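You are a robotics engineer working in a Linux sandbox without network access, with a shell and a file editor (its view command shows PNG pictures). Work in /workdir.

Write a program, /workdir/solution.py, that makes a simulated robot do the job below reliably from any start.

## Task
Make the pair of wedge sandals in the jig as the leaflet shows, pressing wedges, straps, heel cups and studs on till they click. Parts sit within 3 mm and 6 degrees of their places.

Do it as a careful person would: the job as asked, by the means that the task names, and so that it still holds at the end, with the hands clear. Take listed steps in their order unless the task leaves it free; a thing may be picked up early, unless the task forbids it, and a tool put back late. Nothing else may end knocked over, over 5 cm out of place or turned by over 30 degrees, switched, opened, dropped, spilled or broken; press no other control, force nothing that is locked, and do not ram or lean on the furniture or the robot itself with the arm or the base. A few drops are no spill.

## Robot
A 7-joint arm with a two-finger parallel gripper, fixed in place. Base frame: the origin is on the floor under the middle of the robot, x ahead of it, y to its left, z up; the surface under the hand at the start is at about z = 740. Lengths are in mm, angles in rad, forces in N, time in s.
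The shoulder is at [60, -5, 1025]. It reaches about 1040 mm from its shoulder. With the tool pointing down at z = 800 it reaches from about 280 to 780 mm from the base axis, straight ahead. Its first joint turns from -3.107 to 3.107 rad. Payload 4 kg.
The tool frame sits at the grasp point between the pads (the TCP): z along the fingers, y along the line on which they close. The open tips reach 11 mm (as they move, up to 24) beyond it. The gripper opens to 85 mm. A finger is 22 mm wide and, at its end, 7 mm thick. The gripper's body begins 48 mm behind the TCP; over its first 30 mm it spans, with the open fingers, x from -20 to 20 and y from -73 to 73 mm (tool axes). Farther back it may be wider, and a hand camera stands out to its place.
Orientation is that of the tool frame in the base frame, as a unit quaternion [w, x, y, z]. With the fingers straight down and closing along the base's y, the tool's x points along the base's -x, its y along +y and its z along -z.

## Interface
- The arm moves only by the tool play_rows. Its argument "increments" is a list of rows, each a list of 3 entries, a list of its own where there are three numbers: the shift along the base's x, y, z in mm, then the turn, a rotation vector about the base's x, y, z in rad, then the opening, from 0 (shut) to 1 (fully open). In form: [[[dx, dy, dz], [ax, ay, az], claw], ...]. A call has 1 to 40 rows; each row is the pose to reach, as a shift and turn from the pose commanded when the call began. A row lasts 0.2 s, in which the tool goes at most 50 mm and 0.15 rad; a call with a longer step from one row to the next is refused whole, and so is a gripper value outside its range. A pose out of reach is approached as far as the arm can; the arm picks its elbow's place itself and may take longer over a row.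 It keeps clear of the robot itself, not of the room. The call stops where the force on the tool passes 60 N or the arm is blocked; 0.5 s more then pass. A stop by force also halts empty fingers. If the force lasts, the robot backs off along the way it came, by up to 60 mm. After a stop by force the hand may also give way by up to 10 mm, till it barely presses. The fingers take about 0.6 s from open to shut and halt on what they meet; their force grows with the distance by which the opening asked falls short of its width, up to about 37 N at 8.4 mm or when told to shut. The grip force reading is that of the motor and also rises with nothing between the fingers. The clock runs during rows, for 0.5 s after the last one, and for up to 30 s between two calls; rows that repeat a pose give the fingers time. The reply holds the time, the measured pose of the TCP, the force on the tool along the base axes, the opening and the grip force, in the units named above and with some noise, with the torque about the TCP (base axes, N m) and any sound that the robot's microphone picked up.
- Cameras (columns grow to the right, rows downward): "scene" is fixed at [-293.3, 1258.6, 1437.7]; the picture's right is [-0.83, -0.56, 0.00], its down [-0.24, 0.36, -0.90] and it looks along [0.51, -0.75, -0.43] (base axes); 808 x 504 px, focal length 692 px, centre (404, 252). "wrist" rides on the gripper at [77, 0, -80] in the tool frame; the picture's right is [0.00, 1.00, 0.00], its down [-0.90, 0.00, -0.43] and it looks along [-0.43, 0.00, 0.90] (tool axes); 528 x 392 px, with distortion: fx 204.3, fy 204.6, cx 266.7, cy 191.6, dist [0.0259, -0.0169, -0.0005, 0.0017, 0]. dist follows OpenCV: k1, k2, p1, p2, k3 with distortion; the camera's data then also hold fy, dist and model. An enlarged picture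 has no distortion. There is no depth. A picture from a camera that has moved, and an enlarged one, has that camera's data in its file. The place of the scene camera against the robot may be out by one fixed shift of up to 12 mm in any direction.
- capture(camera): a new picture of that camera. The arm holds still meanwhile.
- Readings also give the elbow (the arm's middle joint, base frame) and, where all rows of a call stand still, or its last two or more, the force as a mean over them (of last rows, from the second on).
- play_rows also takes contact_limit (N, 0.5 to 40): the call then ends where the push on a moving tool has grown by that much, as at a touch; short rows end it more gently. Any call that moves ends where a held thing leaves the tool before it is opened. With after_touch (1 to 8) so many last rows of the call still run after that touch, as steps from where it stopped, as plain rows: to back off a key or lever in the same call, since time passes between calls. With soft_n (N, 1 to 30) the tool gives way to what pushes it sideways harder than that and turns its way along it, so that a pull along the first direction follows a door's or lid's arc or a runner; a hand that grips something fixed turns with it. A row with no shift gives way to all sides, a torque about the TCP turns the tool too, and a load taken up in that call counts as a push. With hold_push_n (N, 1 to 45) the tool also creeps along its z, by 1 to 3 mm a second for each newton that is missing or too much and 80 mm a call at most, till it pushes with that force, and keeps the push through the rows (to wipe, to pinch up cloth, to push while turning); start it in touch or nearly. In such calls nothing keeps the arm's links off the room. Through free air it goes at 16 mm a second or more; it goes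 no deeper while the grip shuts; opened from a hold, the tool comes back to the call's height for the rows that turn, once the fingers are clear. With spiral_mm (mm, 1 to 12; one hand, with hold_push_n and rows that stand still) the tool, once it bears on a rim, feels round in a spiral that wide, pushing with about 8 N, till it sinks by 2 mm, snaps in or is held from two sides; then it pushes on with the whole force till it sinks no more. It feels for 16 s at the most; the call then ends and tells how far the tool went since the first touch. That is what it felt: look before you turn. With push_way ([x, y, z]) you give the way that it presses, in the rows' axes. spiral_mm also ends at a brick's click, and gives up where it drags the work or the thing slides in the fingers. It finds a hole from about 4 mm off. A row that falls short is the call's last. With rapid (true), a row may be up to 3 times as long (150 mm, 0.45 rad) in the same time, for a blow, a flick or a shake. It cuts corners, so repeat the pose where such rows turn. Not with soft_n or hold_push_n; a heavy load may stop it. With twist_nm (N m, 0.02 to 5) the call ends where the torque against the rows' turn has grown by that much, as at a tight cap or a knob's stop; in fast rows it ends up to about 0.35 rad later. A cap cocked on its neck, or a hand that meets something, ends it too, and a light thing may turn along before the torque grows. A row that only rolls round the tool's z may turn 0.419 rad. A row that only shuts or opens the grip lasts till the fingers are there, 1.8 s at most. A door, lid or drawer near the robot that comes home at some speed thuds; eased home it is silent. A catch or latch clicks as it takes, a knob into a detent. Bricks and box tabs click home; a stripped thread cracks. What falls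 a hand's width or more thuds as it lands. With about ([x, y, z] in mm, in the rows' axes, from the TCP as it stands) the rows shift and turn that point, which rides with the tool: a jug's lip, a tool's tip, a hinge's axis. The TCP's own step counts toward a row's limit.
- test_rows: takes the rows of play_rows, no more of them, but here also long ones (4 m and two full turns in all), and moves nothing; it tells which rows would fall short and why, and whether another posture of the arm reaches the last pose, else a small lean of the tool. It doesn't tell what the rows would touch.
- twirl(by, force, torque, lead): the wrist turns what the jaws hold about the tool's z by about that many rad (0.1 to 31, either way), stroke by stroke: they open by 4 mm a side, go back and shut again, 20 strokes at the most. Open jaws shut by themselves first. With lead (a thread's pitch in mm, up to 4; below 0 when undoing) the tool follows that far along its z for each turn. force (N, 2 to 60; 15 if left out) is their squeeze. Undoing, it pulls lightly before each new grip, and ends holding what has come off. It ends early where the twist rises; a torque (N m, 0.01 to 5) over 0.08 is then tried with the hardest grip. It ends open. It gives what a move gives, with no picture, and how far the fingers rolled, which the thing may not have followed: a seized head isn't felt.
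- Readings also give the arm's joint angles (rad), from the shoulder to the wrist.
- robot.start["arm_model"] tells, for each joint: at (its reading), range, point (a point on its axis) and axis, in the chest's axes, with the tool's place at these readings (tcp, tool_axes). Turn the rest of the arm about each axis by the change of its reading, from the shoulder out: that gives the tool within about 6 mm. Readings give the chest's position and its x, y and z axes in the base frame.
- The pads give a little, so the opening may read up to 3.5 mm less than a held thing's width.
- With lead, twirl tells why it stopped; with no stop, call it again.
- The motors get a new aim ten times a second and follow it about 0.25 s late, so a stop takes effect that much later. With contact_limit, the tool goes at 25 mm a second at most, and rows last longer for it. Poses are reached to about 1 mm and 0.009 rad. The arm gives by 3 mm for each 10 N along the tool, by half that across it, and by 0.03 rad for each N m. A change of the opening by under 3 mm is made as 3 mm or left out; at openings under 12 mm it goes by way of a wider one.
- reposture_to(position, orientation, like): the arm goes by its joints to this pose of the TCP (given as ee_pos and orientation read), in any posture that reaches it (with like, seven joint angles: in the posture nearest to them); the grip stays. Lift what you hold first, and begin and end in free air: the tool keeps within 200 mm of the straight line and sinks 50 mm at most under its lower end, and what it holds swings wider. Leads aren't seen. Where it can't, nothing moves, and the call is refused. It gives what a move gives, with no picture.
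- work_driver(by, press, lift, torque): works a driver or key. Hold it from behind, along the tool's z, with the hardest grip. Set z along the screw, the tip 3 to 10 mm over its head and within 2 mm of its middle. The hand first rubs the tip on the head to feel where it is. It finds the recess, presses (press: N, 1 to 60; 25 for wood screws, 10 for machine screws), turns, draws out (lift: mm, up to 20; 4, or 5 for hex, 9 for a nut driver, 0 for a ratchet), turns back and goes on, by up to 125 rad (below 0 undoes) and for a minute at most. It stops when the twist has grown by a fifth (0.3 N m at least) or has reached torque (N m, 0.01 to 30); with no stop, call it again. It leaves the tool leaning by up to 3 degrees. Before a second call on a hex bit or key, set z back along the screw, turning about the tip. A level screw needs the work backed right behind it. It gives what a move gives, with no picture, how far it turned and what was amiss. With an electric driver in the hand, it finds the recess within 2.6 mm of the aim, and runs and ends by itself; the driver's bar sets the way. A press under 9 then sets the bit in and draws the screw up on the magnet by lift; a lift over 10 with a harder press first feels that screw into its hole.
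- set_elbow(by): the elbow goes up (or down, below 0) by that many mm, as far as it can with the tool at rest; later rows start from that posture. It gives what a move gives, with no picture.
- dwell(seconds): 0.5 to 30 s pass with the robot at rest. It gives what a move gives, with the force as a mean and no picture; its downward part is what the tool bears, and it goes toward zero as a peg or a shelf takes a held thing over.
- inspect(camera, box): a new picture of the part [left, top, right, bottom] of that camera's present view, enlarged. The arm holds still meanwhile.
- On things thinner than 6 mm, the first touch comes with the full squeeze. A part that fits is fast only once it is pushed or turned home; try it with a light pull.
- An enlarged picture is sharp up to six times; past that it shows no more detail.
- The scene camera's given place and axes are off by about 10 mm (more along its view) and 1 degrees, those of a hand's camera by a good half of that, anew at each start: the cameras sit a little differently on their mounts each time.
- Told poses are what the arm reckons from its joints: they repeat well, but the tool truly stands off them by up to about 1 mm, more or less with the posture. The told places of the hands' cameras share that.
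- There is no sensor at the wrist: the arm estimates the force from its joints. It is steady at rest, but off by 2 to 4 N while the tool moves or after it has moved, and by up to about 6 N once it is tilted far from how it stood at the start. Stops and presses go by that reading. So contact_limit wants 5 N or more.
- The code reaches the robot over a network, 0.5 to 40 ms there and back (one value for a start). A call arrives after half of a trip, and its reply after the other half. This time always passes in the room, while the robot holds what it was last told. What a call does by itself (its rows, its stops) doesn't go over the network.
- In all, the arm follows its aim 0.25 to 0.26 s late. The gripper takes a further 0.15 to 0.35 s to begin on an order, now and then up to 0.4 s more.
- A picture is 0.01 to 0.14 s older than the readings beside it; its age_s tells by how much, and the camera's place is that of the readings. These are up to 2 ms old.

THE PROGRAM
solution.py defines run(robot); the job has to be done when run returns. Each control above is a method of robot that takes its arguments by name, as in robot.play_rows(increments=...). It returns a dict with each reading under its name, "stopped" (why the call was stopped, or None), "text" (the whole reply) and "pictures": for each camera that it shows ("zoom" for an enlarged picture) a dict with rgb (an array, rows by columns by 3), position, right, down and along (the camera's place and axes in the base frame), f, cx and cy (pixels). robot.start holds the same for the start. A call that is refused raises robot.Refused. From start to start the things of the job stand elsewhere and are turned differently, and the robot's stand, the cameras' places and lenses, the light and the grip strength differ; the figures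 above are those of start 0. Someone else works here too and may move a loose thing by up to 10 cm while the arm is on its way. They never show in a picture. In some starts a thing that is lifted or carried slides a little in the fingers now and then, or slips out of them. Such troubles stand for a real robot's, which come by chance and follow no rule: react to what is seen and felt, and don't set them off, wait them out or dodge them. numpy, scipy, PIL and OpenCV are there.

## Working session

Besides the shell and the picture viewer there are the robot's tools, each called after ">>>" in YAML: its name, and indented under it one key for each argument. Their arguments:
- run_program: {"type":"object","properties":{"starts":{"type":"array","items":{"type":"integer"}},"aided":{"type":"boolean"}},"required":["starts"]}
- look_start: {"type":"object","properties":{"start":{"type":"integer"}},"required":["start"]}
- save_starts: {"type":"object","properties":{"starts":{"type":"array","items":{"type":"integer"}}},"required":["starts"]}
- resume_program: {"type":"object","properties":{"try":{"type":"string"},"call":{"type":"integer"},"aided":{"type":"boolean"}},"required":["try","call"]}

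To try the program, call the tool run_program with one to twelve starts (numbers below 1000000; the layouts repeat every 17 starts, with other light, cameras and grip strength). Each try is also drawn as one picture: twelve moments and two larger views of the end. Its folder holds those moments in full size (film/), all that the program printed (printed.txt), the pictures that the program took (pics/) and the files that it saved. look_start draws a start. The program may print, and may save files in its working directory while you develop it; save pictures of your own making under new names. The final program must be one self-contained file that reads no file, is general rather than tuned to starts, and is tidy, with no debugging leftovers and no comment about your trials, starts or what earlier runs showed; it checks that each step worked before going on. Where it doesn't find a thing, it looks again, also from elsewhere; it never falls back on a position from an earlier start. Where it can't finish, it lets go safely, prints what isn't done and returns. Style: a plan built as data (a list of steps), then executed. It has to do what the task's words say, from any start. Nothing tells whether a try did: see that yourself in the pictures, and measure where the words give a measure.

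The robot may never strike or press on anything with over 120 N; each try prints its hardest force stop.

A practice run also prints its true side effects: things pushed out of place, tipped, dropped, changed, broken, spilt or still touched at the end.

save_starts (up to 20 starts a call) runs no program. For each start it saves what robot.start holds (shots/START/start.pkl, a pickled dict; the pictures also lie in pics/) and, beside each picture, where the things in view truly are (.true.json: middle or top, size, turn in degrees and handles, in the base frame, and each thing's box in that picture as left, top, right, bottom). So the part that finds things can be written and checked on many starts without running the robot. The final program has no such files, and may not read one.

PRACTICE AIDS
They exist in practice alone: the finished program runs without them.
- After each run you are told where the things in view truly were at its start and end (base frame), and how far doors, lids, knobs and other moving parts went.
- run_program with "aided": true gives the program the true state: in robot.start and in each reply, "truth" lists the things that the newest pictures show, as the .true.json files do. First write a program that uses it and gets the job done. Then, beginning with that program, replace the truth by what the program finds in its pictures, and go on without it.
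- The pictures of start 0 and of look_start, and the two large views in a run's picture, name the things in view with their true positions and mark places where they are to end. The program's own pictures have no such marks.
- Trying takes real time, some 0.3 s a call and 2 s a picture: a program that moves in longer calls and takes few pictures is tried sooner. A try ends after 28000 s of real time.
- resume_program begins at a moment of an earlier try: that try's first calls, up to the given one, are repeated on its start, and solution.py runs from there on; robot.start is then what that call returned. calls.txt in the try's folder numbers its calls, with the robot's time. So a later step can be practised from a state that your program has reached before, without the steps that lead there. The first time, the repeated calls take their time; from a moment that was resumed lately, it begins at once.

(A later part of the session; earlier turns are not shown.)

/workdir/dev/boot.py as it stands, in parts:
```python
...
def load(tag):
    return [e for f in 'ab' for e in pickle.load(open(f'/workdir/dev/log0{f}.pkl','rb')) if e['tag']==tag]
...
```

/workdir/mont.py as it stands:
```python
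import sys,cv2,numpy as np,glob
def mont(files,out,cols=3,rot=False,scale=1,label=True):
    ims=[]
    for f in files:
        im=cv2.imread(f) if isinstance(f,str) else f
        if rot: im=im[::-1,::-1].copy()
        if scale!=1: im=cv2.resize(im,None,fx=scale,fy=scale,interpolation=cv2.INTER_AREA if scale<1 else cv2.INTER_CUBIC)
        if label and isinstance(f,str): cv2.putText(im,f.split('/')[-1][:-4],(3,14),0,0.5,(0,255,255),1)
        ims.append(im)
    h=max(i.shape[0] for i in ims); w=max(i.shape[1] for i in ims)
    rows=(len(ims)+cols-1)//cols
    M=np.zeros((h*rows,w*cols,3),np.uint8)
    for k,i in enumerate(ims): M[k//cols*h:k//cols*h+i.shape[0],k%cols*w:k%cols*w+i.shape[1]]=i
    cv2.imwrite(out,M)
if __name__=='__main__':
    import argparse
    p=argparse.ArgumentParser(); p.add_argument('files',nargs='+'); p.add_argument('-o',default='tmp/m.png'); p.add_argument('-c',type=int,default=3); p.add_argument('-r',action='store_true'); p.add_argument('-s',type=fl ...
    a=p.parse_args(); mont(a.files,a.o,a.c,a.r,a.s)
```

```bash
cd /workdir; cat dev/arm0.py dev/boot.py dev/shapefit.py
```

```text
DOWN = turn(x=np.pi)
SHOULDER = np.array([60.0, 0.0, 1025.0])
UPPER_ARM, FOREARM, HAND = 420.8, 314.3, 309.5
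JOINT_LOW = np.array([-3.05, -2.2, -3.05, 0.03, -3.05, -2.04, -3.05])
JOINT_HIGH = np.array([3.05, 2.2, 3.05, 2.53, 3.05, 2.04, 3.05])
CAMERA = frame(np.array([[0, 1, 0], [-0.903, 0, -0.4295], [-0.4295, 0, 0.903]]).T, (77, 0, -80))

def posture(tool):
    wrist = tool[:3, 3] - HAND * tool[:3, 2] - SHOULDER
    span = np.linalg.norm(wrist)
    bend = (span ** 2 - UPPER_ARM ** 2 - FOREARM ** 2) / (2 * UPPER_ARM * FOREARM)
    if not np.cos(2.48) < bend < np.cos(0.3):
        return None
    q4 = np.arccos(bend)
    q1 = np.arctan2(wrist[1], wrist[0])
    q2 = np.arccos(wrist[2] / span) - np.arctan2(FOREARM * np.sin(q4), UPPER_ARM + FOREARM * bend)
    m = (turn(y=-q2 - q4) @ turn(z=-q1) @ tool @ turn(z=np.pi))[:3, :3]
    q5, q6, q7 = -np.arctan2(m[1, 2], m[0, 2]), np.arccos(np.clip(m[2, 2], -1, 1)), -np.arctan2(m[2, 1], -m[2, 0])
    if abs(q5) > 2.2:
        q5, q6, q7 = wrap(q5 + np.pi), -q6, wrap(q7 + np.pi)
    return np.array([q1, q2, 0, q4, q5, q6, q7]) if abs(q6) < 1.95 and abs(q7) < 2.9 else None

def tool_turn(q):
    return (turn(z=q[0]) @ turn(y=q[1]) @ turn(z=-q[2]) @ turn(y=q[3]) @ turn(z=-q[4]) @ turn(y=q[5]) @ turn(z=np.pi - q[6]))

class Dev:
    def __init__(s,robot):
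        s.r=robot; s.read(robot.start); s.g=1.; s.log=[]
    def read(s,r):
        s.last=r; w,x,y,z=r['orientation']; s.T=frame(Rotation.from_quat([x,y,z,w]).as_matrix(),r['ee_pos']); s.q=np.array(r['joint angles'])
        if 'out of reach' in r['text'] or r['stopped']: print('!!',r['stopped'],[l for l in r['text'].split('\n') if 'reach' in l])
        return r
    def rows(s,poses,g=None,**kw):
        s.g=s.g if g is None else g
        rows=[[list(P[:3,3]-s.T[:3,3]),list(rotation_vector(P@inverse(s.T))),s.g] for P in poses]
        return s.read(s.r.play_rows(increments=rows,**kw))
    def line(s,T,g=None,step=40,hold=1,**kw):
        d,a=difference(s.T,T); n=int(max(1,np.ceil(d/step),np.ceil(a/0.13))); w=rotation_vector(T@inverse(s.T))
        P=[frame((turn(*w*i/n)@s.T)[:3,:3],s.T[:3,3]+(T[:3,3]-s.T[:3,3])*i/n) for i in range(1,n+1)]
        return s.rows(P+[T]*hold,g,**kw)
    def joints(s,T):
        x=Rotation.from_matrix(T[:3,:3]).as_quat()
        return s.read(s.r.reposture_to(position=list(T[:3,3]),orientation=[x[3],x[0],x[1],x[2]],like=list(posture(T))))
    def viewpose(s,pt,dist,az,tilt,spin=None):
        d=np.array([np.sin(tilt)*np.cos(az),np.sin(tilt)*np.sin(az),-np.cos(tilt)])
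        c=np.array(pt)-d*dist; best=None
        for yaw in np.arange(-3,3.1,0.25) if spin is None else [spin]:
            R=turn(z=yaw)@DOWN; R=align(R[:3,:3]@[-0.2,0,1],d)@R
            T=frame(R[:3,:3],c-R[:3,:3]@CAMERA[:3,3]); q=posture(T)
            if q is None or T[2,3]<815 or T[2,2]>-0.45: continue
            cost=abs(q[6])*0.3+abs(q[4])*0.3+T[2,2]*2+0.3*abs(q[6]-s.q[6])
            if best is None or cost<best[0]: best=cost,T
    def shot(s,pt,size,tag=''):
        v=apply(inverse(s.T@CAMERA),pt); u=266.7+204.3*v[0]/v[2]; w=191.6+204.3*v[1]/v[2]; h=max(44,size/2/v[2]*204.3)
        w=np.clip(w,h*0.742,392-h*0.742)
        r=s.r.inspect(camera='wrist',box=[int(v) for v in [max(0,u-h),max(0,w-h*0.742),min(528,u+h),min(392,w+h*0.742)]])
        s.log.append(dict(tag=tag,pic=r['pictures']['zoom'],tool=s.T,q=s.q,truth=r.get('truth'),w=s.last['grip_width']))
    def views(s,tag,pt,size,dist,dirs):
        for az,tilt,*spin in dirs:
            T=s.viewpose(pt,dist,az,tilt,*spin)
            if T is None: print('no view',tag,az,tilt); continue
            try: s.joints(T)
            except s.r.Refused as e: print('refused',tag,az,tilt,e); continue
            s.read(s.r.dwell(seconds=0.5)); s.shot(pt,size,tag)
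    def save(s):
        import pickle; pickle.dump(s.log,open('log.pkl','wb'))
exec(open('/workdir/src/a_geometry.py').read()); exec(open('/workdir/dev/arm0.py').read())
import pickle
from scipy.optimize import least_squares
np.set_printoptions(precision=3,suppress=True,linewidth=160)
def told(p):
    u,_,vt=np.linalg.svd(np.array([p['right'],p['down'],p['along']]).T); return frame(u@vt,p['position'])
def proj(p,C,X):
    v=apply(inverse(C),X); return v[...,:2]/v[...,2:]*p['f']+[p['cx']-0.5,p['cy']-0.5]
def samp(im,uv):
    return ndimage.map_coordinates(im,[uv[...,1],uv[...,0]],order=1,cval=np.nan)
def rect(p,C,F,xs,ys):
    X,Y=np.meshgrid(xs,ys); uv=proj(p,C,apply(F,np.dstack([X,Y,0*X]))).astype(np.float32)
    return cv2.remap(p['rgb'],uv[...,0],uv[...,1],cv2.INTER_CUBIC)
def grid(im,xs,ys,step=10):
    im=np.ascontiguousarray(im[::-1]); r=xs[1]-xs[0]; o=im.copy()
    for x in np.arange(np.ceil(xs[0]/step)*step,xs[-1],step):
        u=int(round((x-xs[0])/r)); cv2.line(o,(u,0),(u,len(ys)),(255,255,255),1); cv2.putText(im,str(int(x)),(u+1,10),0,0.35,(255,255,0))
    for y in np.arange(np.ceil(ys[0]/step)*step,ys[-1],step):
        v=int(round((ys[-1]-y)/r)); cv2.line(o,(0,v),(len(xs),v),(255,255,255),1); cv2.putText(im,str(int(y)),(1,v-1),0,0.35,(255,255,0))
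    return cv2.addWeighted(im,0.8,o,0.2,0)[...,::-1]
def load(tag):
    return [e for f in 'ab' for e in pickle.load(open(f'/workdir/dev/log0{f}.pkl','rb')) if e['tag']==tag]
CAL=nudge(np.load('/workdir/dev/cal0.npy'))
import sys; sys.path.insert(0,'/workdir'); from mont import mont
import json,glob
def frompics(run,nums):
    out=[]
    for n in nums:
        f=glob.glob(f'/workdir/runs/{run}*/pics/{n:03d}_zoom.json')[0]; p=json.load(open(f)); p={k:np.array(v) if isinstance(v,list) else v for k,v in p.items()}
        p['rgb']=cv2.imread(f[:-4]+'png')[...,::-1].copy(); out.append(dict(pic=p))
    return out
exec(open('/workdir/dev/boot.py').read()); exec(open('/workdir/src/b_mesh.py').read())
OFF=shift(-0.3,1.07,-1.19)
def hidden(P,tri):
    det=np.linalg.det(tri); tri=tri[det<-1e-6]
    if not len(tri): return np.zeros(len(P),bool)
    inv=np.linalg.inv(tri); out=np.zeros(len(P),bool)
    for i in range(0,len(P),400):
        c=(P[i:i+400]@inv.transpose(1,0,2).reshape(3,-1)).reshape(-1,len(tri),3)
        out[i:i+400]=((c>=0).all(2)&(c.sum(2)>1.0002)).any(1)
    return out
def prep(e):
    if 'im' not in e:
        l=e['pic']['rgb'].astype(np.float32)/120; l=np.dstack([l.mean(2),(l[...,0]-l[...,1])*0.9,(l[...,2]-l[...,1])*0.9])
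        e['im']=cv2.GaussianBlur(l,(0,0),0.7)
    return e['im']
def observe(e,C,mesh,rng,occ=None,step=4,crease=0.82,up=None):
    p=e['pic']; m=mesh.moved(inverse(C)); E=m.edges; mid=E[:,:2].mean(1)
    f1=(E[:,2]*mid).sum(1)<0; f2=(E[:,3]*mid).sum(1)<0; mark=abs(E[:,3]).sum(1)==0
    sil=(f1!=f2)&~mark; act=(sil|(f1&f2&(((E[:,2]*E[:,3]).sum(1)<0.35)|(abs((E[:,2]-E[:,3])@up)>0.5)))|(mark&f1))&(E[:,:2,2].min(1)>20)
    idx=np.nonzero(act)[0]; uv=E[idx,:2,:2]/E[idx,:2,2:]*p['f']; ln=np.linalg.norm(uv[:,1]-uv[:,0],axis=1)
    cs=np.cumsum(ln); s=np.arange(step/2,cs[-1],step); k=np.searchsorted(cs,s); t=1-(cs[k]-s)/ln[k]; i=idx[k]
    P=E[i,0]+(E[i,1]-E[i,0])*t[:,None]; d=unit(uv[k,1]-uv[k,0]); n=np.c_[-d[:,1],d[:,0]]
    c0=np.array([p['cx']-.5,p['cy']-.5]); u=P[:,:2]/P[:,2:]*p['f']+c0; im=prep(e)
    ok=(u>4).all(1)&(u<np.array(im.shape[1::-1])-5).all(1); i,t,P,d,n,u=[a[ok] for a in(i,t,P,d,n,u)]
    tri=m.triangles if occ is None else np.vstack([m.triangles,apply(inverse(C),occ.triangles)])
    ok=~hidden(P,tri); i,t,P,d,n,u=[a[ok] for a in(i,t,P,d,n,u)]
    if len(i)<3: return None
    R=max(2.5,rng*p['f']/np.median(P[:,2])); ss=np.arange(-np.ceil(R)-1,np.ceil(R)+1.1,0.5)
    pr=0
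    for o in(-1.2,0,1.2):
        g=(u[:,None]+n[:,None]*ss[:,None]+d[:,None]*o).astype(np.float32); pr=pr+cv2.remap(im,g[...,0],g[...,1],cv2.INTER_LINEAR,borderMode=cv2.BORDER_REPLICATE)/3
    g=np.linalg.norm(pr[:,2:]-pr[:,:-2],axis=2); ss=ss[1:-1]
    pk=(g[:,1:-1]>=g[:,2:])&(g[:,1:-1]>g[:,:-2]); j=np.argmax(pk*g[:,1:-1]*np.exp(-(ss[1:-1]/R)**2),1)+1; a=np.arange(len(j))
    g0,g1,g2=g[a,j-1],g[a,j],g[a,j+1]; off=ss[j]+0.25*(g0-g2)/np.minimum(g0-2*g1+g2,-1e-6)
    w=np.clip((g1-0.015)/0.06,0,1)*pk[a,j-1]*np.where(sil[i]|mark[i],1,0.6)
    o=(u+n*off[:,None]-c0)/p['f']; pl=unit(np.c_[n,-(n*o).sum(1)])
    return dict(i=i,t=t,pl=pl,w=w,u=u,o=u+n*off[:,None],px=np.median(P[:,2])/p['f'])
def fit(build,prm,T,views,ranges=(3,2,1.2,0.8,0.5,0.4),cal=None,sig=(0.35,0.0012),freecal=False,prior=None,show=None,crease=0.82,posesig=None,fixed=()):
    """prm dict name->value/array. build(**prm)->Mesh"""
    keys=[k for k in prm if k not in fixed]; shp=[np.shape(prm[k]) for k in keys]; x0=np.concatenate([np.ravel(prm[k]) for k in keys]+[[]]).astype(float); x=x0.copy(); ns=len(x)
    def unpack(x):
        o=dict(prm); j=0
        for k,s in zip(keys,shp): n=int(np.prod(s)); o[k]=x[j:j+n].reshape(s) if s else x[j]; j+=n
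        return o
    cal=CAL.copy() if cal is None else cal; dv=np.zeros((len(views),6)); T0=T.copy(); N=ns+12+6*len(views)
    for rng in ranges:
        mesh=build(**unpack(x)); dE=np.array([(build(**unpack(x+d)).edges[:,:2]-mesh.edges[:,:2])/0.01 for d in np.eye(ns)*0.01]).reshape(ns,len(mesh.edges),2,3)
        H=np.zeros((N,N)); b=np.zeros(N); rs=[]; obs=[]
        for k,e in enumerate(views):
            C=e.get('off',OFF)@told(e['pic'])@cal@nudge(dv[k]); M=inverse(C)@T; ob=observe(e,inverse(T)@C,mesh,rng,crease=crease,up=C[2,:3]); obs.append(ob)
            if ob is None: continue
            t=ob['t'][:,None]; X=mesh.edges[ob['i'],0]*(1-t)+mesh.edges[ob['i'],1]*t; Pc=apply(M,X); r=(Pc*ob['pl']).sum(1); mo=ob['pl']@M[:3,:3]
            J=np.zeros((len(r),N)); J[:,:ns]=((dE[:,ob['i'],0]*(1-t)+dE[:,ob['i'],1]*t)*mo).sum(2).T
            J[:,ns:ns+6]=np.c_[mo,np.cross(X,mo)]; Jc=-np.c_[ob['pl'],np.cross(Pc,ob['pl'])]; J[:,ns+6:ns+12]=Jc; J[:,ns+12+6*k:ns+18+6*k]=Jc
            sc=max(0.35*rng,0.6*ob['px']); w=ob['w']/(1+(r/sc)**2)**2/sc**2/4; H+=J.T@(J*w[:,None]); b-=J.T@(w*r); rs.append(r[ob['w']>.3])
        pw=np.r_[np.ones(ns)/9,1/np.array(posesig if posesig is not None else [30,30,30,1,1,1.])**2,[1/100]*3+[1/0.02**2]*3 if freecal else [1e9]*6,np.tile(np.repeat(1/np.array(sig)**2,3),len(views))]
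        D=inverse(T0)@T; cur=np.r_[x-x0,D[:3,3],rotation_vector(D),np.zeros(6),dv.ravel()]
        H+=np.diag(pw); b-=pw*cur
        if prior:
            r=prior(**unpack(x)); J=np.array([(prior(**unpack(x+d))-r)/0.01 for d in np.eye(ns)*0.01]).T; H[:ns,:ns]+=J.T@J; b[:ns]-=J.T@r
        s=np.linalg.solve(H,b); x+=s[:ns]; T=T@nudge(s[ns:ns+6]); cal=cal@nudge(s[ns+6:ns+12]); dv+=s[ns+12:].reshape(-1,6)
    rs=np.concatenate(rs); print('n',len(rs),'med|r|',np.median(abs(rs)).round(3),'inl',(abs(rs)<0.25).mean().round(2),'pos',T[:3,3],'rot',np.degrees(rotation_vector(T)),'dv rms',dv.std(0)*[1,1,1,1e3,1e3,1e3])
    if freecal: print('cal',cal[:3,3],rotation_vector(cal)*1e3)
    if show is not None:
        ims=[]
        for k in show:
            im=cv2.resize(views[k]['pic']['rgb'][...,::-1],None,fx=1.5,fy=1.5,interpolation=cv2.INTER_CUBIC); ob=obs[k]
            for u,o,w in zip(ob['u'],ob['o'],ob['w']): cv2.circle(im,tuple(((u+.5)*1.5*8-4).astype(int)),5,(0,255,0) if w>.3 and np.linalg.norm(u-o)*ob['px']<0.25 else (255,0,255),-1,cv2.LINE_AA,3)
            ims.append(im)
        mont(ims,'/workdir/tmp/a.png',2)
    return unpack(x),T,cal
def pp(d):
    for k,v in d.items(): print(k,'=',np.round(v,2).tolist())
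```

```bash
cd /workdir; cat dev/f2.py dev/f3.py dev/f5.py dev/f6.py; python3 -c "
import numpy as np
print(np.round(np.load('dev/O2.npy'),2).tolist()); print(np.load('dev/cal0.npy'))"; ls shots/0 shots/0/pics; cat solution.py | tail -40
```

```text
exec(open('/workdir/dev/shapefit.py').read())
O=np.load('/workdir/dev/O1.npy'); O=(O-(O.min(0)+O.max(0))/2); O*=232/np.ptp(O[:,1]); Nn=inset(O,1)-O
MIR=np.diag([-1.,1,1,1])
# jig frame: x right, y toe, z=0 top of board ; mosaic px -> mm
def px(u,v): return np.array([(v-538)*0.3,(u-560.5)*0.3])*0.9925
pins=np.array([px(*p) for p in [(154,337),(241,228),(241,445),(863,228),(863,486),(966,375)]])
Ll=np.array([px(*p) for p in [(674,287),(674,392),(698,392),(698,316),(815,316),(815,287)]])
def jig(d,w,l,y0,sx,sy,pins,Ll,pr,ph,pc,pt,th):
    left=joined([marking(O+Nn*d[:,None]+[-sx,sy],0)]+[lathe([(pr,0),(pr,ph),(pt,pc)],12).moved(shift(*p)) for p in pins])
    return prism(rectangle(-w,w,y0-l,y0+l),-th,0)+left+left.moved(MIR)+marking(Ll,0)
V=load('jig')+load('jigq')
p=dict(d=np.zeros(64),w=121.,l=129.,y0=0.,sx=57.6,sy=0.,pins=pins,Ll=Ll,pr=4.,ph=4.,pc=8.,pt=2.,th=10.)
T=shift(458,48.5,750.7)@turn(z=-np.pi/2)
def prior(d,**k):
    Q=O+Nn*d[:,None]; return np.r_[(np.ptp(Q[:,1])-232)*300,(Q.min(0)+Q.max(0))*100,np.diff(d)*3]
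p,T,cal=fit(jig,p,T,V,freecal=True,prior=prior,fixed=('sy',),show=[0,4,9,15],ranges=(4,3,2,1.2,.8,.5,.5))
d=p.pop('d'); pp(p); print(d.round(1)); np.save('/workdir/dev/O2.npy',O+Nn*d[:,None]); print(np.ptp(O+Nn*d[:,None],axis=0))
np.save('/workdir/dev/cal0.npy',np.r_[cal[:3,3],rotation_vector(cal)]); CAL=cal
O=O+Nn*d[:,None]
def mid(g,h,bev,holes,r,hh): return joined([prism(inset(O,g),0,h,bev)]+[marking(circle(r)+p,hh) for p in holes])
V=load('mid'); p,T,_=fit(mid,dict(g=0.,h=9.,bev=0.8,holes=np.array([[-1.5,-62],[-1.5,36]]),r=3.6,hh=9.),shift(435,347,740)@turn(z=-np.pi/2),V); pp(p)
def out(g,h,bev,holes,r,ph,pc,pt): return joined([prism(inset(O,g),0,h,bev)]+[lathe([(r,h),(r,ph),(pt,pc)],16).moved(shift(*p)) for p in holes])
V=load('out'); p,T,_=fit(out,dict(g=0.,h=8.,bev=0.8,holes=p['holes'],r=3.2,ph=22.,pc=25.,pt=1.5),shift(442,235,740)@turn(z=np.radians(-87)),V); pp(p)
exec(open('/workdir/dev/shapefit.py').read())
O=np.load('/workdir/dev/O2.npy')
top=np.argmax(O[:,1]); bot=np.argmin(O[:,1]); Oo=np.roll(O,-bot,0); top=(top-bot)%64
SIDE={1:Oo[:top+1],-1:np.vstack([Oo[top:],Oo[:1]])[::-1]}
KN=np.array([-116,-75,-60,-45,-30,-15,0,15,30,45,60,116.])
init=dict(ins=[-44.33,-23.4,-26.88,17.67],nar=[3.63,22.53,-30.26,20.9],toeL=[45.54,68.48,-33.11],toeR=[57.6,80.61,34.44],heel=[-2.14,-75.86,-110.35,23.55],fl=[7.5],ledge=25.6,bev=1.2,H=[36,17.5,-65,45],z0=0.8)
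init={k:np.array(v,float) for k,v in init.items()}
def wedge(ins,nar,toeL,toeR,heel,fl,ledge,bev,H,z0):
    def side(s):
        S=SIDE[s]; k=2 if s<0 else 3; toe=toeL if s<0 else toeR; I=init
        cuts=[(ins[0],ins[1],ins[k]),(nar[0],nar[1],nar[k]),tuple(toe)]; c0=[I['ins'],I['nar'],I['toeL' if s<0 else 'toeR']]
        x=lambda y:np.interp(y,S[:,1],S[:,0]); P=[(x(heel[1]),heel[1],1)]; last=I['heel'][1]
        for (a,b,xx),c in zip(cuts,c0):
            P+=[(*q,1) for q in S if last+2<q[1]<c[0]-2]+[(x(a),a,1),(xx,a,0),(xx,(a+b)/2,0),(xx,b,0),(x(b),b,1)]; last=c[1]
        return P+[(*q,1) for q in S[:-1] if q[1]>last+2]
    a=np.linspace(np.pi,2*np.pi,15); r=heel[3]
    U=[(heel[0]-r,heel[1],0)]+[(heel[0]+r*np.cos(t),heel[2]+r+r*np.sin(t),0) for t in a]+[(heel[0]+r,heel[1],0)]
    P=np.array(U+side(1)+[(*SIDE[1][-1],1)]+side(-1)[::-1]); Q=P[:,:2]; u=np.clip((Q[:,1]-H[2])/(H[3]-H[2]),0,1); h=H[0]+(H[1]-H[0])*u*u*(3-2*u)
    inn=inset(Q,bev*P[:,2]); corner=(P[:,2]>0)&((np.roll(P[:,2],1)==0)|(np.roll(P[:,2],-1)==0)); inn[corner]=Q[corner]-np.sign(Q[corner,:1])*[bev,0]
    body=loft([level(Q,z0),level(Q,h-bev*P[:,2]-0.01),level(inn,h)])
    Oi=inset(O,0.08); hb=np.array([q for q,o in zip(np.roll(Oi,-top-bot,0),np.roll(O,-top-bot,0)) if o[1]<-80])
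    hb=np.vstack([[np.interp(heel[1]+1,*SIDE[-1].T[::-1])+.08,heel[1]+1],hb,[np.interp(heel[1]+1,*SIDE[1].T[::-1])-.08,heel[1]+1]])
    return body+prism(Oi,z0+.05,fl[0])+prism(hb,z0+2,ledge)
V=load('wedge')
def prior(H,**k): return np.diff(np.diff(H)/np.diff(KN))*8
p,T,_=fit(wedge,dict(init),shift(403.6,539,740.3)@turn(z=np.radians(-2.83)),V,show=None,ranges=(1.5,1,.8,.5,.4,.4),posesig=[9,9,1e-2,1e-3,1e-3,1]); pp(p)
exec(open('/workdir/dev/shapefit.py').read())
def lying(x,y,z,yaw,h,t=90): return shift(x,y,z)@turn(z=np.radians(yaw))@turn(x=np.radians(t))@shift(z=-h/2)
def nar(span,height,rise,width,th,bev): return arch(span,height,rise,width,th,bev)
R=(2,1.2,.8,.5,.4,.4)
for b in (0.3,0.6):
    p,T,_=fit(nar,dict(span=60.,height=59.,rise=32.,width=18.,th=4.,bev=b),lying(631,5,749.3,-54,59),load('narrow'),ranges=R,fixed=['bev']); print({k:round(v,2) for k,v in p.items()})
def toe(span,height,rise,width,th,bev,sh,pr,pc,ph,pt,cr,ch):
    S=np.eye(4); S[1,0]=sh
    return arch(span,height,rise,width,th,bev).moved(S)+lathe([(pr,height),(pr,pc),(pt,ph)],16)+lathe([(cr,height-.5),(cr,ch)],20)
for b in (0.3,0.6):
    p,T,_=fit(toe,dict(span=75.8,height=43.7,rise=32.,width=22.,th=4.,bev=b,sh=.167,pr=2.3,pc=62.2,ph=64.2,pt=1.,cr=8.,ch=44.8),lying(735,395,751,86,64)@turn(z=-.167),load('toeL'),ranges=R,fixed=['bev']); print({k:round(float(v),3) for k,v in p.items()})
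V=frompics('004',[16,41,43,12])
p,T,_=fit(nar,dict(span=53.3,height=80.,rise=27.,width=20.,th=4.,bev=.6),lying(643,205,754,47,80,95),V,ranges=(3,3)+R,fixed=['bev'],show=[0,1]); print({k:round(v,2) for k,v in p.items()}); a=cv2.imread('/workdir/tmp/a.png')
V=frompics('004',[18,43,16,41])
p,T,_=fit(nar,dict(span=56.,height=38.,rise=28.,width=42.,th=4.,bev=.6),lying(612,141,761,-38,38),V,ranges=(3,3)+R,fixed=['bev'],show=[0,1]); print({k:round(v,2) for k,v in p.items()}); b=cv2.imread('/workdir/tmp/a.png')
def flower(n):
    def f(c,a,b,h,bev,hub,hh,hole):
        E=circle(1,14)*[a,b]+[c,0]; petal=loft([level(inset(E,bev),0),level(E,bev),level(E,h-bev),level(inset(E,bev),h)])
        return joined([petal.moved(turn(z=2*np.pi*k/n)) for k in range(n)])+prism(circle(hub,28),0,hh)+marking(circle(hole),hh)
    return f
p,T,_=fit(flower(7),dict(c=15.,a=8.,b=6.6,h=6.,bev=1.,hub=9.6,hh=7.,hole=2.9),shift(713,-3,740.3)@turn(z=np.radians(1)),load('flower'),ranges=(1.2,.8,.5,.4,.3,.3),show=[1],posesig=[9,9,.01,.01,.01,1]); print({k:round(v,2) for k,v in p.items()}); c=cv2.imread('/workdir/tmp/a.png')
p,T,_=fit(flower(6),dict(c=10.,a=5.4,b=4.5,h=6.,bev=.8,hub=6.5,hh=7.,hole=2.9),shift(708,84,740.3)@turn(z=np.radians(28)),load('small'),ranges=(1.2,.8,.5,.4,.3,.3),posesig=[9,9,.01,.01,.01,1]); print({k:round(v,2) for k,v in p.items()})
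p,T,_=fit(lambda r,h1,r2,h:lathe([(r,0),(r,h1),(r2,h)],24),dict(r=7.5,h1=9.,r2=5.5,h=13.),shift(691,305,740.3),load('stud')+frompics('004',[21]),ranges=(1.5,1.2,.8,.5,.4,.3),show=[0],posesig=[9,9,.01,.01,.01,.01]); print({k:round(v,2) for k,v in p.items()}); d=cv2.imread('/workdir/tmp/a.png')
mont([a,b,np.hstack([c[:,:792],d[:,:792]])],'/workdir/tmp/a.png',1,scale=0.8)
exec(open('/workdir/dev/shapefit.py').read())
def flower(n):
    def f(c,a,b,h,z1,s0,s1,hub,hh,hole):
        E=circle(1,14)*[a,b]; petal=loft([level(E*s0+[c,0],0),level(E+[c,0],z1),level(E*s1+[c,0],h)])
        return joined([petal.moved(turn(z=2*np.pi*k/n)) for k in range(n)])+prism(circle(hub,28),0,hh)+marking(circle(hole),hh)
    return f
p,T,_=fit(flower(7),dict(c=14.7,a=8.27,b=6.9,h=5.8,z1=3.3,s0=.85,s1=.85,hub=9.66,hh=6.5,hole=2.9),shift(712.76,-2.93,740.3)@turn(z=np.radians(1.56)),load('flower'),ranges=(.6,.5,.4,.3,.3),posesig=[9,9,.01,.01,.01,1]); print({k:round(float(v),2) for k,v in p.items()})
p,T,_=fit(flower(6),dict(c=9.87,a=5.48,b=4.64,h=5.8,z1=3.3,s0=.85,s1=.85,hub=6.5,hh=6.6,hole=2.9),shift(708,84.2,740.3)@turn(z=np.radians(27.4)),load('small'),ranges=(.6,.5,.4,.3,.3),posesig=[9,9,.01,.01,.01,1]); print({k:round(float(v),2) for k,v in p.items()})
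ims=[]
for e,c in ((frompics('004',[12])[0],(605,350)),(load('rackR')[0],(605,-255))):
    xs=np.arange(-190,190,.3); ys=np.arange(-45,45,.3)
    ims.append(grid(rect(e['pic'],OFF@told(e['pic'])@CAL,shift(*c,756)@turn(z=-np.pi/2),xs,ys),xs,ys,20))
B=load('back'); b=[]
for i in (0,1,3,5):
    im=cv2.resize(B[i]['pic']['rgb'][...,::-1],None,fx=1.2,fy=1.2); b.append(im)
ims+=[np.hstack(b[:2]),np.hstack(b[2:])]
w=max(i.shape[1] for i in ims); cv2.imwrite('/workdir/tmp/a.png',np.vstack([np.pad(i,((0,0),(0,w-i.shape[1]),(0,0))) for i in ims]))
im=cv2.imread('/workdir/runs/003_start0/pics/003_zoom.png')[::-1,::-1][20:200,270:528]; cv2.imwrite('/workdir/tmp/b.png',cv2.resize(im,None,fx=3.5,fy=3.5,interpolation=cv2.INTER_CUBIC))
[[-4.08, -116.0], [1.08, -116.02], [6.37, -114.81], [11.46, -112.79], [16.32, -109.81], [20.47, -105.68], [23.37, -101.15], [25.09, -95.88], [26.56, -89.44], [27.55, -82.26], [27.23, -73.84], [26.2, -62.39], [24.7, -49.14], [22.46, -36.47], [21.06, -27.31], [21.02, -18.71], [21.89, -8.98], [23.37, 1.52], [24.9, 9.32], [28.53, 17.29], [33.4, 27.94], [35.92, 36.48], [38.45, 46.55], [39.92, 55.69], [40.37, 65.04], [40.25, 74.81], [39.28, 83.2], [37.44, 90.45], [34.75, 97.49], [31.78, 103.19], [27.98, 108.21], [22.8, 112.12], [17.84, 114.49], [12.68, 116.13], [7.97, 116.0], [2.92, 115.17], [-3.11, 112.67], [-9.5, 109.24], [-15.67, 104.63], [-21.56, 99.2], [-26.62, 92.86], [-30.84, 86.25], [-33.99, 79.21], [-36.87, 70.67], [-39.23, 61.75], [-40.26, 53.97], [-40.37, 45.82], [-39.44, 35.1], [-38.15, 24.16], [-35.46, 11.88], [-33.38, -0.42], [-31.8, -12.48], [-31.26, -22.14], [-31.19, -37.35], [-31.19, -51.79], [-31.53, -67.23], [-31.86, -79.37], [-31.3, -87.49], [-29.67, -94.79], [-27.81, -100.79], [-24.72, -105.81], [-20.33, -110.02], [-15.02, -113.27], [-9.85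, -115.12]]
[ 5.11833411e+00  3.44553712e+00  6.96037443e+00  2.78776353e-03
  1.34016687e-03 -9.23952039e-04]
shots/0:
pics
start.pkl

shots/0/pics:
000_scene.json
000_scene.png
000_scene.true.json
000_wrist.json
000_wrist.png
000_wrist.true.json
        return s.read(s.r.reposture_to(position=list(T[:3,3]),orientation=[x[3],x[0],x[1],x[2]],like=list(posture(T))))
    def viewpose(s,pt,dist,az,tilt,spin=None):
        d=np.array([np.sin(tilt)*np.cos(az),np.sin(tilt)*np.sin(az),-np.cos(tilt)])
        c=np.array(pt)-d*dist; best=None
        for yaw in np.arange(-3,3.1,0.25) if spin is None else [spin]:
            R=turn(z=yaw)@DOWN; R=align(R[:3,:3]@[-0.2,0,1],d)@R
            T=frame(R[:3,:3],c-R[:3,:3]@CAMERA[:3,3]); q=posture(T)
            if q is None or T[2,3]<815 or T[2,2]>-0.45: continue
            cost=abs(q[6])*0.3+abs(q[4])*0.3+T[2,2]*2+0.3*abs(q[6]-s.q[6])
            if best is None or cost<best[0]: best=cost,T
    def shot(s,pt,size,tag=''):
        v=apply(inverse(s.T@CAMERA),pt); u=266.7+204.3*v[0]/v[2]; w=191.6+204.3*v[1]/v[2]; h=max(44,size/2/v[2]*204.3)
        w=np.clip(w,h*0.742,392-h*0.742)
        r=s.r.inspect(camera='wrist',box=[int(v) for v in [max(0,u-h),max(0,w-h*0.742),min(528,u+h),min(392,w+h*0.742)]])
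        s.log.append(dict(tag=tag,pic=r['pictures']['zoom'],tool=s.T,q=s.q,truth=r.get('truth'),w=s.last['grip_width']))
    def views(s,tag,pt,size,dist,dirs):
        for az,tilt,*spin in dirs:
            T=s.viewpose(pt,dist,az,tilt,*spin)
            if T is None: print('no view',tag,az,tilt); continue
            try: s.joints(T)
            except s.r.Refused as e: print('refused',tag,az,tilt,e); continue
            s.read(s.r.dwell(seconds=0.5)); s.shot(pt,size,tag)
    def save(s):
        import pickle; pickle.dump(s.log,open('log.pkl','wb'))
def run(robot):
    a=Dev(robot); P=np.pi
    a.views('toeL',[735,395,751],115,190,[(0.5,0.3),(0.5,0.9),(-0.5,0.9),(1.5,0.9),(2.0,0.5),(-1,0.5)])
    a.views('narrow',[631,5,749],100,170,[(0,0),(0,0.8),(P,0.5),(P/2,0.8),(-P/2,0.8),(0.8,0.9),(-0.8,0.9)])
    a.views('flower',[713,-3,745],75,170,[(0,0),(0,0.9),(P/2,0.8),(-P/2,0.8)])
    a.views('small',[708,84,745],60,170,[(0,0),(0,0.9),(P/2,0.8),(-P/2,0.8)])
    a.views('stud',[691,305,746],50,160,[(0,0),(0,0.9),(P/2,0.9),(-P/2,0.9)])
    a.views('heel',[612,141,761],100,180,[(0,0),(0,0.9),(P,0.5),(P/2,0.8),(-P/2,0.8),(-2.2,0.7)])
    a.views('instep',[643,205,754],125,190,[(0,0),(0,0.9),(P,0.5),(P/2,0.8),(-P/2,0.8),(2.2,0.7)])
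    a.views('toeR',[629,-414,755],115,190,[(0,0),(0,0.9),(P/2,0.8),(-P/2,0.8)])
    a.views('rackL',[610,350,745],380,330,[(0,0,0),(0,0.6),(P/2,0.6)])
    a.views('rackR',[610,-260,745],380,330,[(0,0,0),(0,0.6),(-P/2,0.6)])
    a.views('back',[800,-250,790],600,420,[(0,0.5),(-0.8,0.7),(0,0.8)])
    a.views('back',[830,60,820],600,420,[(0,0.6),(0.8,0.8),(-0.6,0.8)])
    a.save()
```

View /workdir/start0/pics/000_scene.png

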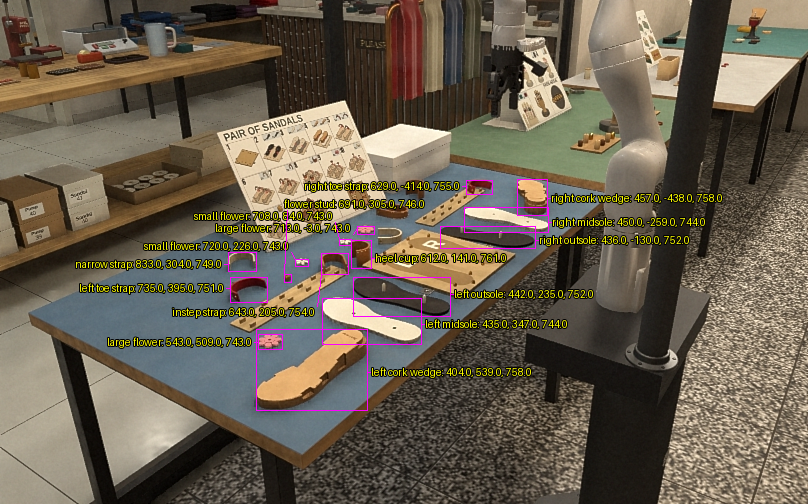

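View /workdir/start0/pics/000_wrist.png

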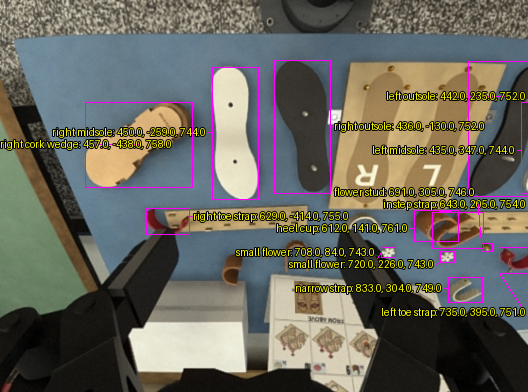

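```bash
cd /workdir; ls runs/*/pics | head -150; python3 - <<'E'
import json
for s in range(17):
    d={}
    for c in ('scene','wrist'):
        for t in json.load(open(f'shots/{s}/pics/000_{c}.true.json')) if isinstance(json.load(open(f'shots/{s}/pics/000_{c}.true.json')),list) else json.load(open(f'shots/{s}/pics/000_{c}.true.json'))['things']:
            if s==0 and c=='scene': print(t)
    break
E
```

```text
runs/002_start0/pics:
000_scene.json
000_scene.png
000_wrist.json
000_wrist.png
001_zoom.json
001_zoom.png
003_wrist.json
003_wrist.png
004_zoom.json
004_zoom.png

runs/003_start0/pics:
000_scene.json
000_scene.png
000_wrist.json
000_wrist.png
002_wrist.json
002_wrist.png
003_zoom.json
003_zoom.png
004_zoom.json
004_zoom.png
005_zoom.json
005_zoom.png
006_zoom.json
006_zoom.png
007_zoom.json
007_zoom.png
008_zoom.json
008_zoom.png
009_zoom.json
009_zoom.png
010_zoom.json
010_zoom.png
011_zoom.json
011_zoom.png

runs/004_start0/pics:
000_scene.json
000_scene.png
000_wrist.json
000_wrist.png
002_zoom.json
002_zoom.png
005_zoom.json
005_zoom.png
007_zoom.json
007_zoom.png
009_zoom.json
009_zoom.png
012_zoom.json
012_zoom.png
014_zoom.json
014_zoom.png
016_zoom.json
016_zoom.png
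018_zoom.json
018_zoom.png
021_zoom.json
021_zoom.png
023_zoom.json
023_zoom.png
025_zoom.json
025_zoom.png
028_zoom.json
028_zoom.png
030_zoom.json
030_zoom.png
032_zoom.json
032_zoom.png
034_zoom.json
034_zoom.png
036_zoom.json
036_zoom.png
039_zoom.json
039_zoom.png
041_zoom.json
041_zoom.png
043_zoom.json
043_zoom.png
045_zoom.json
045_zoom.png
048_zoom.json
048_zoom.png
050_zoom.json
050_zoom.png
052_zoom.json
052_zoom.png

runs/005_start0/pics:
000_scene.json
000_scene.png
000_wrist.json
000_wrist.png
049_wrist.json
049_wrist.png
050_zoom.json
050_zoom.png

runs/006_start0/pics:
000_scene.json
000_scene.png
000_wrist.json
000_wrist.png
048_zoom.json
048_zoom.png
050_zoom.json
050_zoom.png
052_zoom.json
052_zoom.png
055_zoom.json
055_zoom.png

runs/007_start0/pics:
000_scene.json
000_scene.png
000_wrist.json
000_wrist.png
004_zoom.json
004_zoom.png
008_zoom.json
008_zoom.png
012_zoom.json
012_zoom.png
016_zoom.json
016_zoom.png
020_zoom.json
020_zoom.png
024_zoom.json
024_zoom.png
028_zoom.json
028_zoom.png
032_zoom.json
032_zoom.png
035_zoom.json
035_zoom.png
039_zoom.json
039_zoom.png
043_zoom.json
043_zoom.png
046_zoom.json
046_zoom.png
050_zoom.json
050_zoom.png
053_zoom.json
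053_zoom.png
057_zoom.json
057_zoom.png
061_zoom.json
{'name': 'left outsole', 'centre': [442.0, 235.0, 752.0], 'size': [80.0, 232.0, 25.0], 'yaw': -87.0, 'tilt': 0, 'foot_top_z': [740.0, 765.0], 'box': [353, 277, 450, 316]}
{'name': 'left midsole', 'centre': [435.0, 347.0, 744.0], 'size': [80.0, 232.0, 9.0], 'yaw': -90.0, 'tilt': 0, 'foot_top_z': [740.0, 749.0], 'box': [322, 298, 421, 344]}
{'name': 'large flower', 'centre': [543.0, 509.0, 743.0], 'size': [46.0, 46.0, 7.0], 'yaw': 34.0, 'tilt': 0, 'foot_top_z': [740.0, 747.0], 'box': [258, 334, 282, 349]}
{'name': 'small flower', 'centre': [720.0, 226.0, 743.0], 'size': [31.0, 31.0, 7.0], 'yaw': -126.0, 'tilt': 0, 'foot_top_z': [740.0, 747.0], 'box': [295, 259, 308, 266]}
{'name': 'right outsole', 'centre': [436.0, -130.0, 752.0], 'size': [80.0, 232.0, 25.0], 'yaw': 104.0, 'tilt': 0, 'foot_top_z': [740.0, 765.0], 'box': [440, 226, 535, 248]}
{'name': 'right midsole', 'centre': [450.0, -259.0, 744.0], 'size': [80.0, 232.0, 9.0], 'yaw': -90.0, 'tilt': 0, 'foot_top_z': [740.0, 749.0], 'box': [464, 207, 548, 232]}
{'name': 'large flower', 'centre': [713.0, -3.0, 743.0], 'size': [46.0, 46.0, 7.0], 'yaw': -88.0, 'tilt': 0, 'foot_top_z': [740.0, 747.0], 'box': [357, 226, 374, 234]}
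{'name': 'small flower', 'centre': [708.0, 84.0, 743.0], 'size': [31.0, 31.0, 7.0], 'yaw': 117.0, 'tilt': 0, 'foot_top_z': [740.0, 747.0], 'box': [339, 239, 351, 245]}
{'name': 'left cork wedge', 'centre': [404.0, 539.0, 758.0], 'size': [80.0, 232.0, 36.0], 'yaw': -3.0, 'tilt': 0, 'foot_top_z': [740.0, 776.0], 'box': [256, 329, 367, 410]}
{'name': 'left toe strap', 'centre': [735.0, 395.0, 751.0], 'size': [76.0, 34.0, 64.0], 'yaw': 86.0, 'tilt': 91, 'foot_top_z': [728.0, 774.0], 'box': [230, 277, 267, 302]}
{'name': 'narrow strap', 'centre': [833.0, 304.0, 749.0], 'size': [60.0, 18.0, 59.0], 'yaw': 48.0, 'tilt': 90, 'foot_top_z': [740.0, 758.0], 'box': [228, 252, 256, 271]}
{'name': 'instep strap', 'centre': [643.0, 205.0, 754.0], 'size': [53.0, 20.0, 80.0], 'yaw': 47.0, 'tilt': 95, 'foot_top_z': [739.0, 768.0], 'box': [321, 253, 348, 274]}
{'name': 'heel cup', 'centre': [612.0, 141.0, 761.0], 'size': [56.0, 38.0, 42.0], 'yaw': -38.0, 'tilt': 0, 'foot_top_z': [740.0, 782.0], 'box': [351, 240, 371, 268]}
{'name': 'flower stud', 'centre': [691.0, 305.0, 746.0], 'size': [15.0, 15.0, 13.0], 'yaw': -173.0, 'tilt': 0, 'foot_top_z': [740.0, 753.0], 'box': [284, 274, 291, 282]}
{'name': 'right cork wedge', 'centre': [457.0, -438.0, 758.0], 'size': [80.0, 232.0, 36.0], 'yaw': -151.0, 'tilt': 0, 'foot_top_z': [740.0, 776.0], 'box': [517, 179, 547, 215]}
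{'name': 'right toe strap', 'centre': [629.0, -414.0, 755.0], 'size': [76.0, 34.0, 64.0], 'yaw': 78.0, 'tilt': 87, 'foot_top_z': [728.0, 783.0], 'box': [466, 180, 492, 194]}
```

```bash
cd /workdir; python3 mont.py runs/003_start0/pics/00[4-9]_zoom.png -o tmp/a.png -c 3 -r -s 1.0; python3 mont.py shots/{0,1,2,3,4,5,6,7,8}/pics/000_wrist.png -o tmp/b.png -c 3 -r -s 1.0
```

```text
(no output)
```

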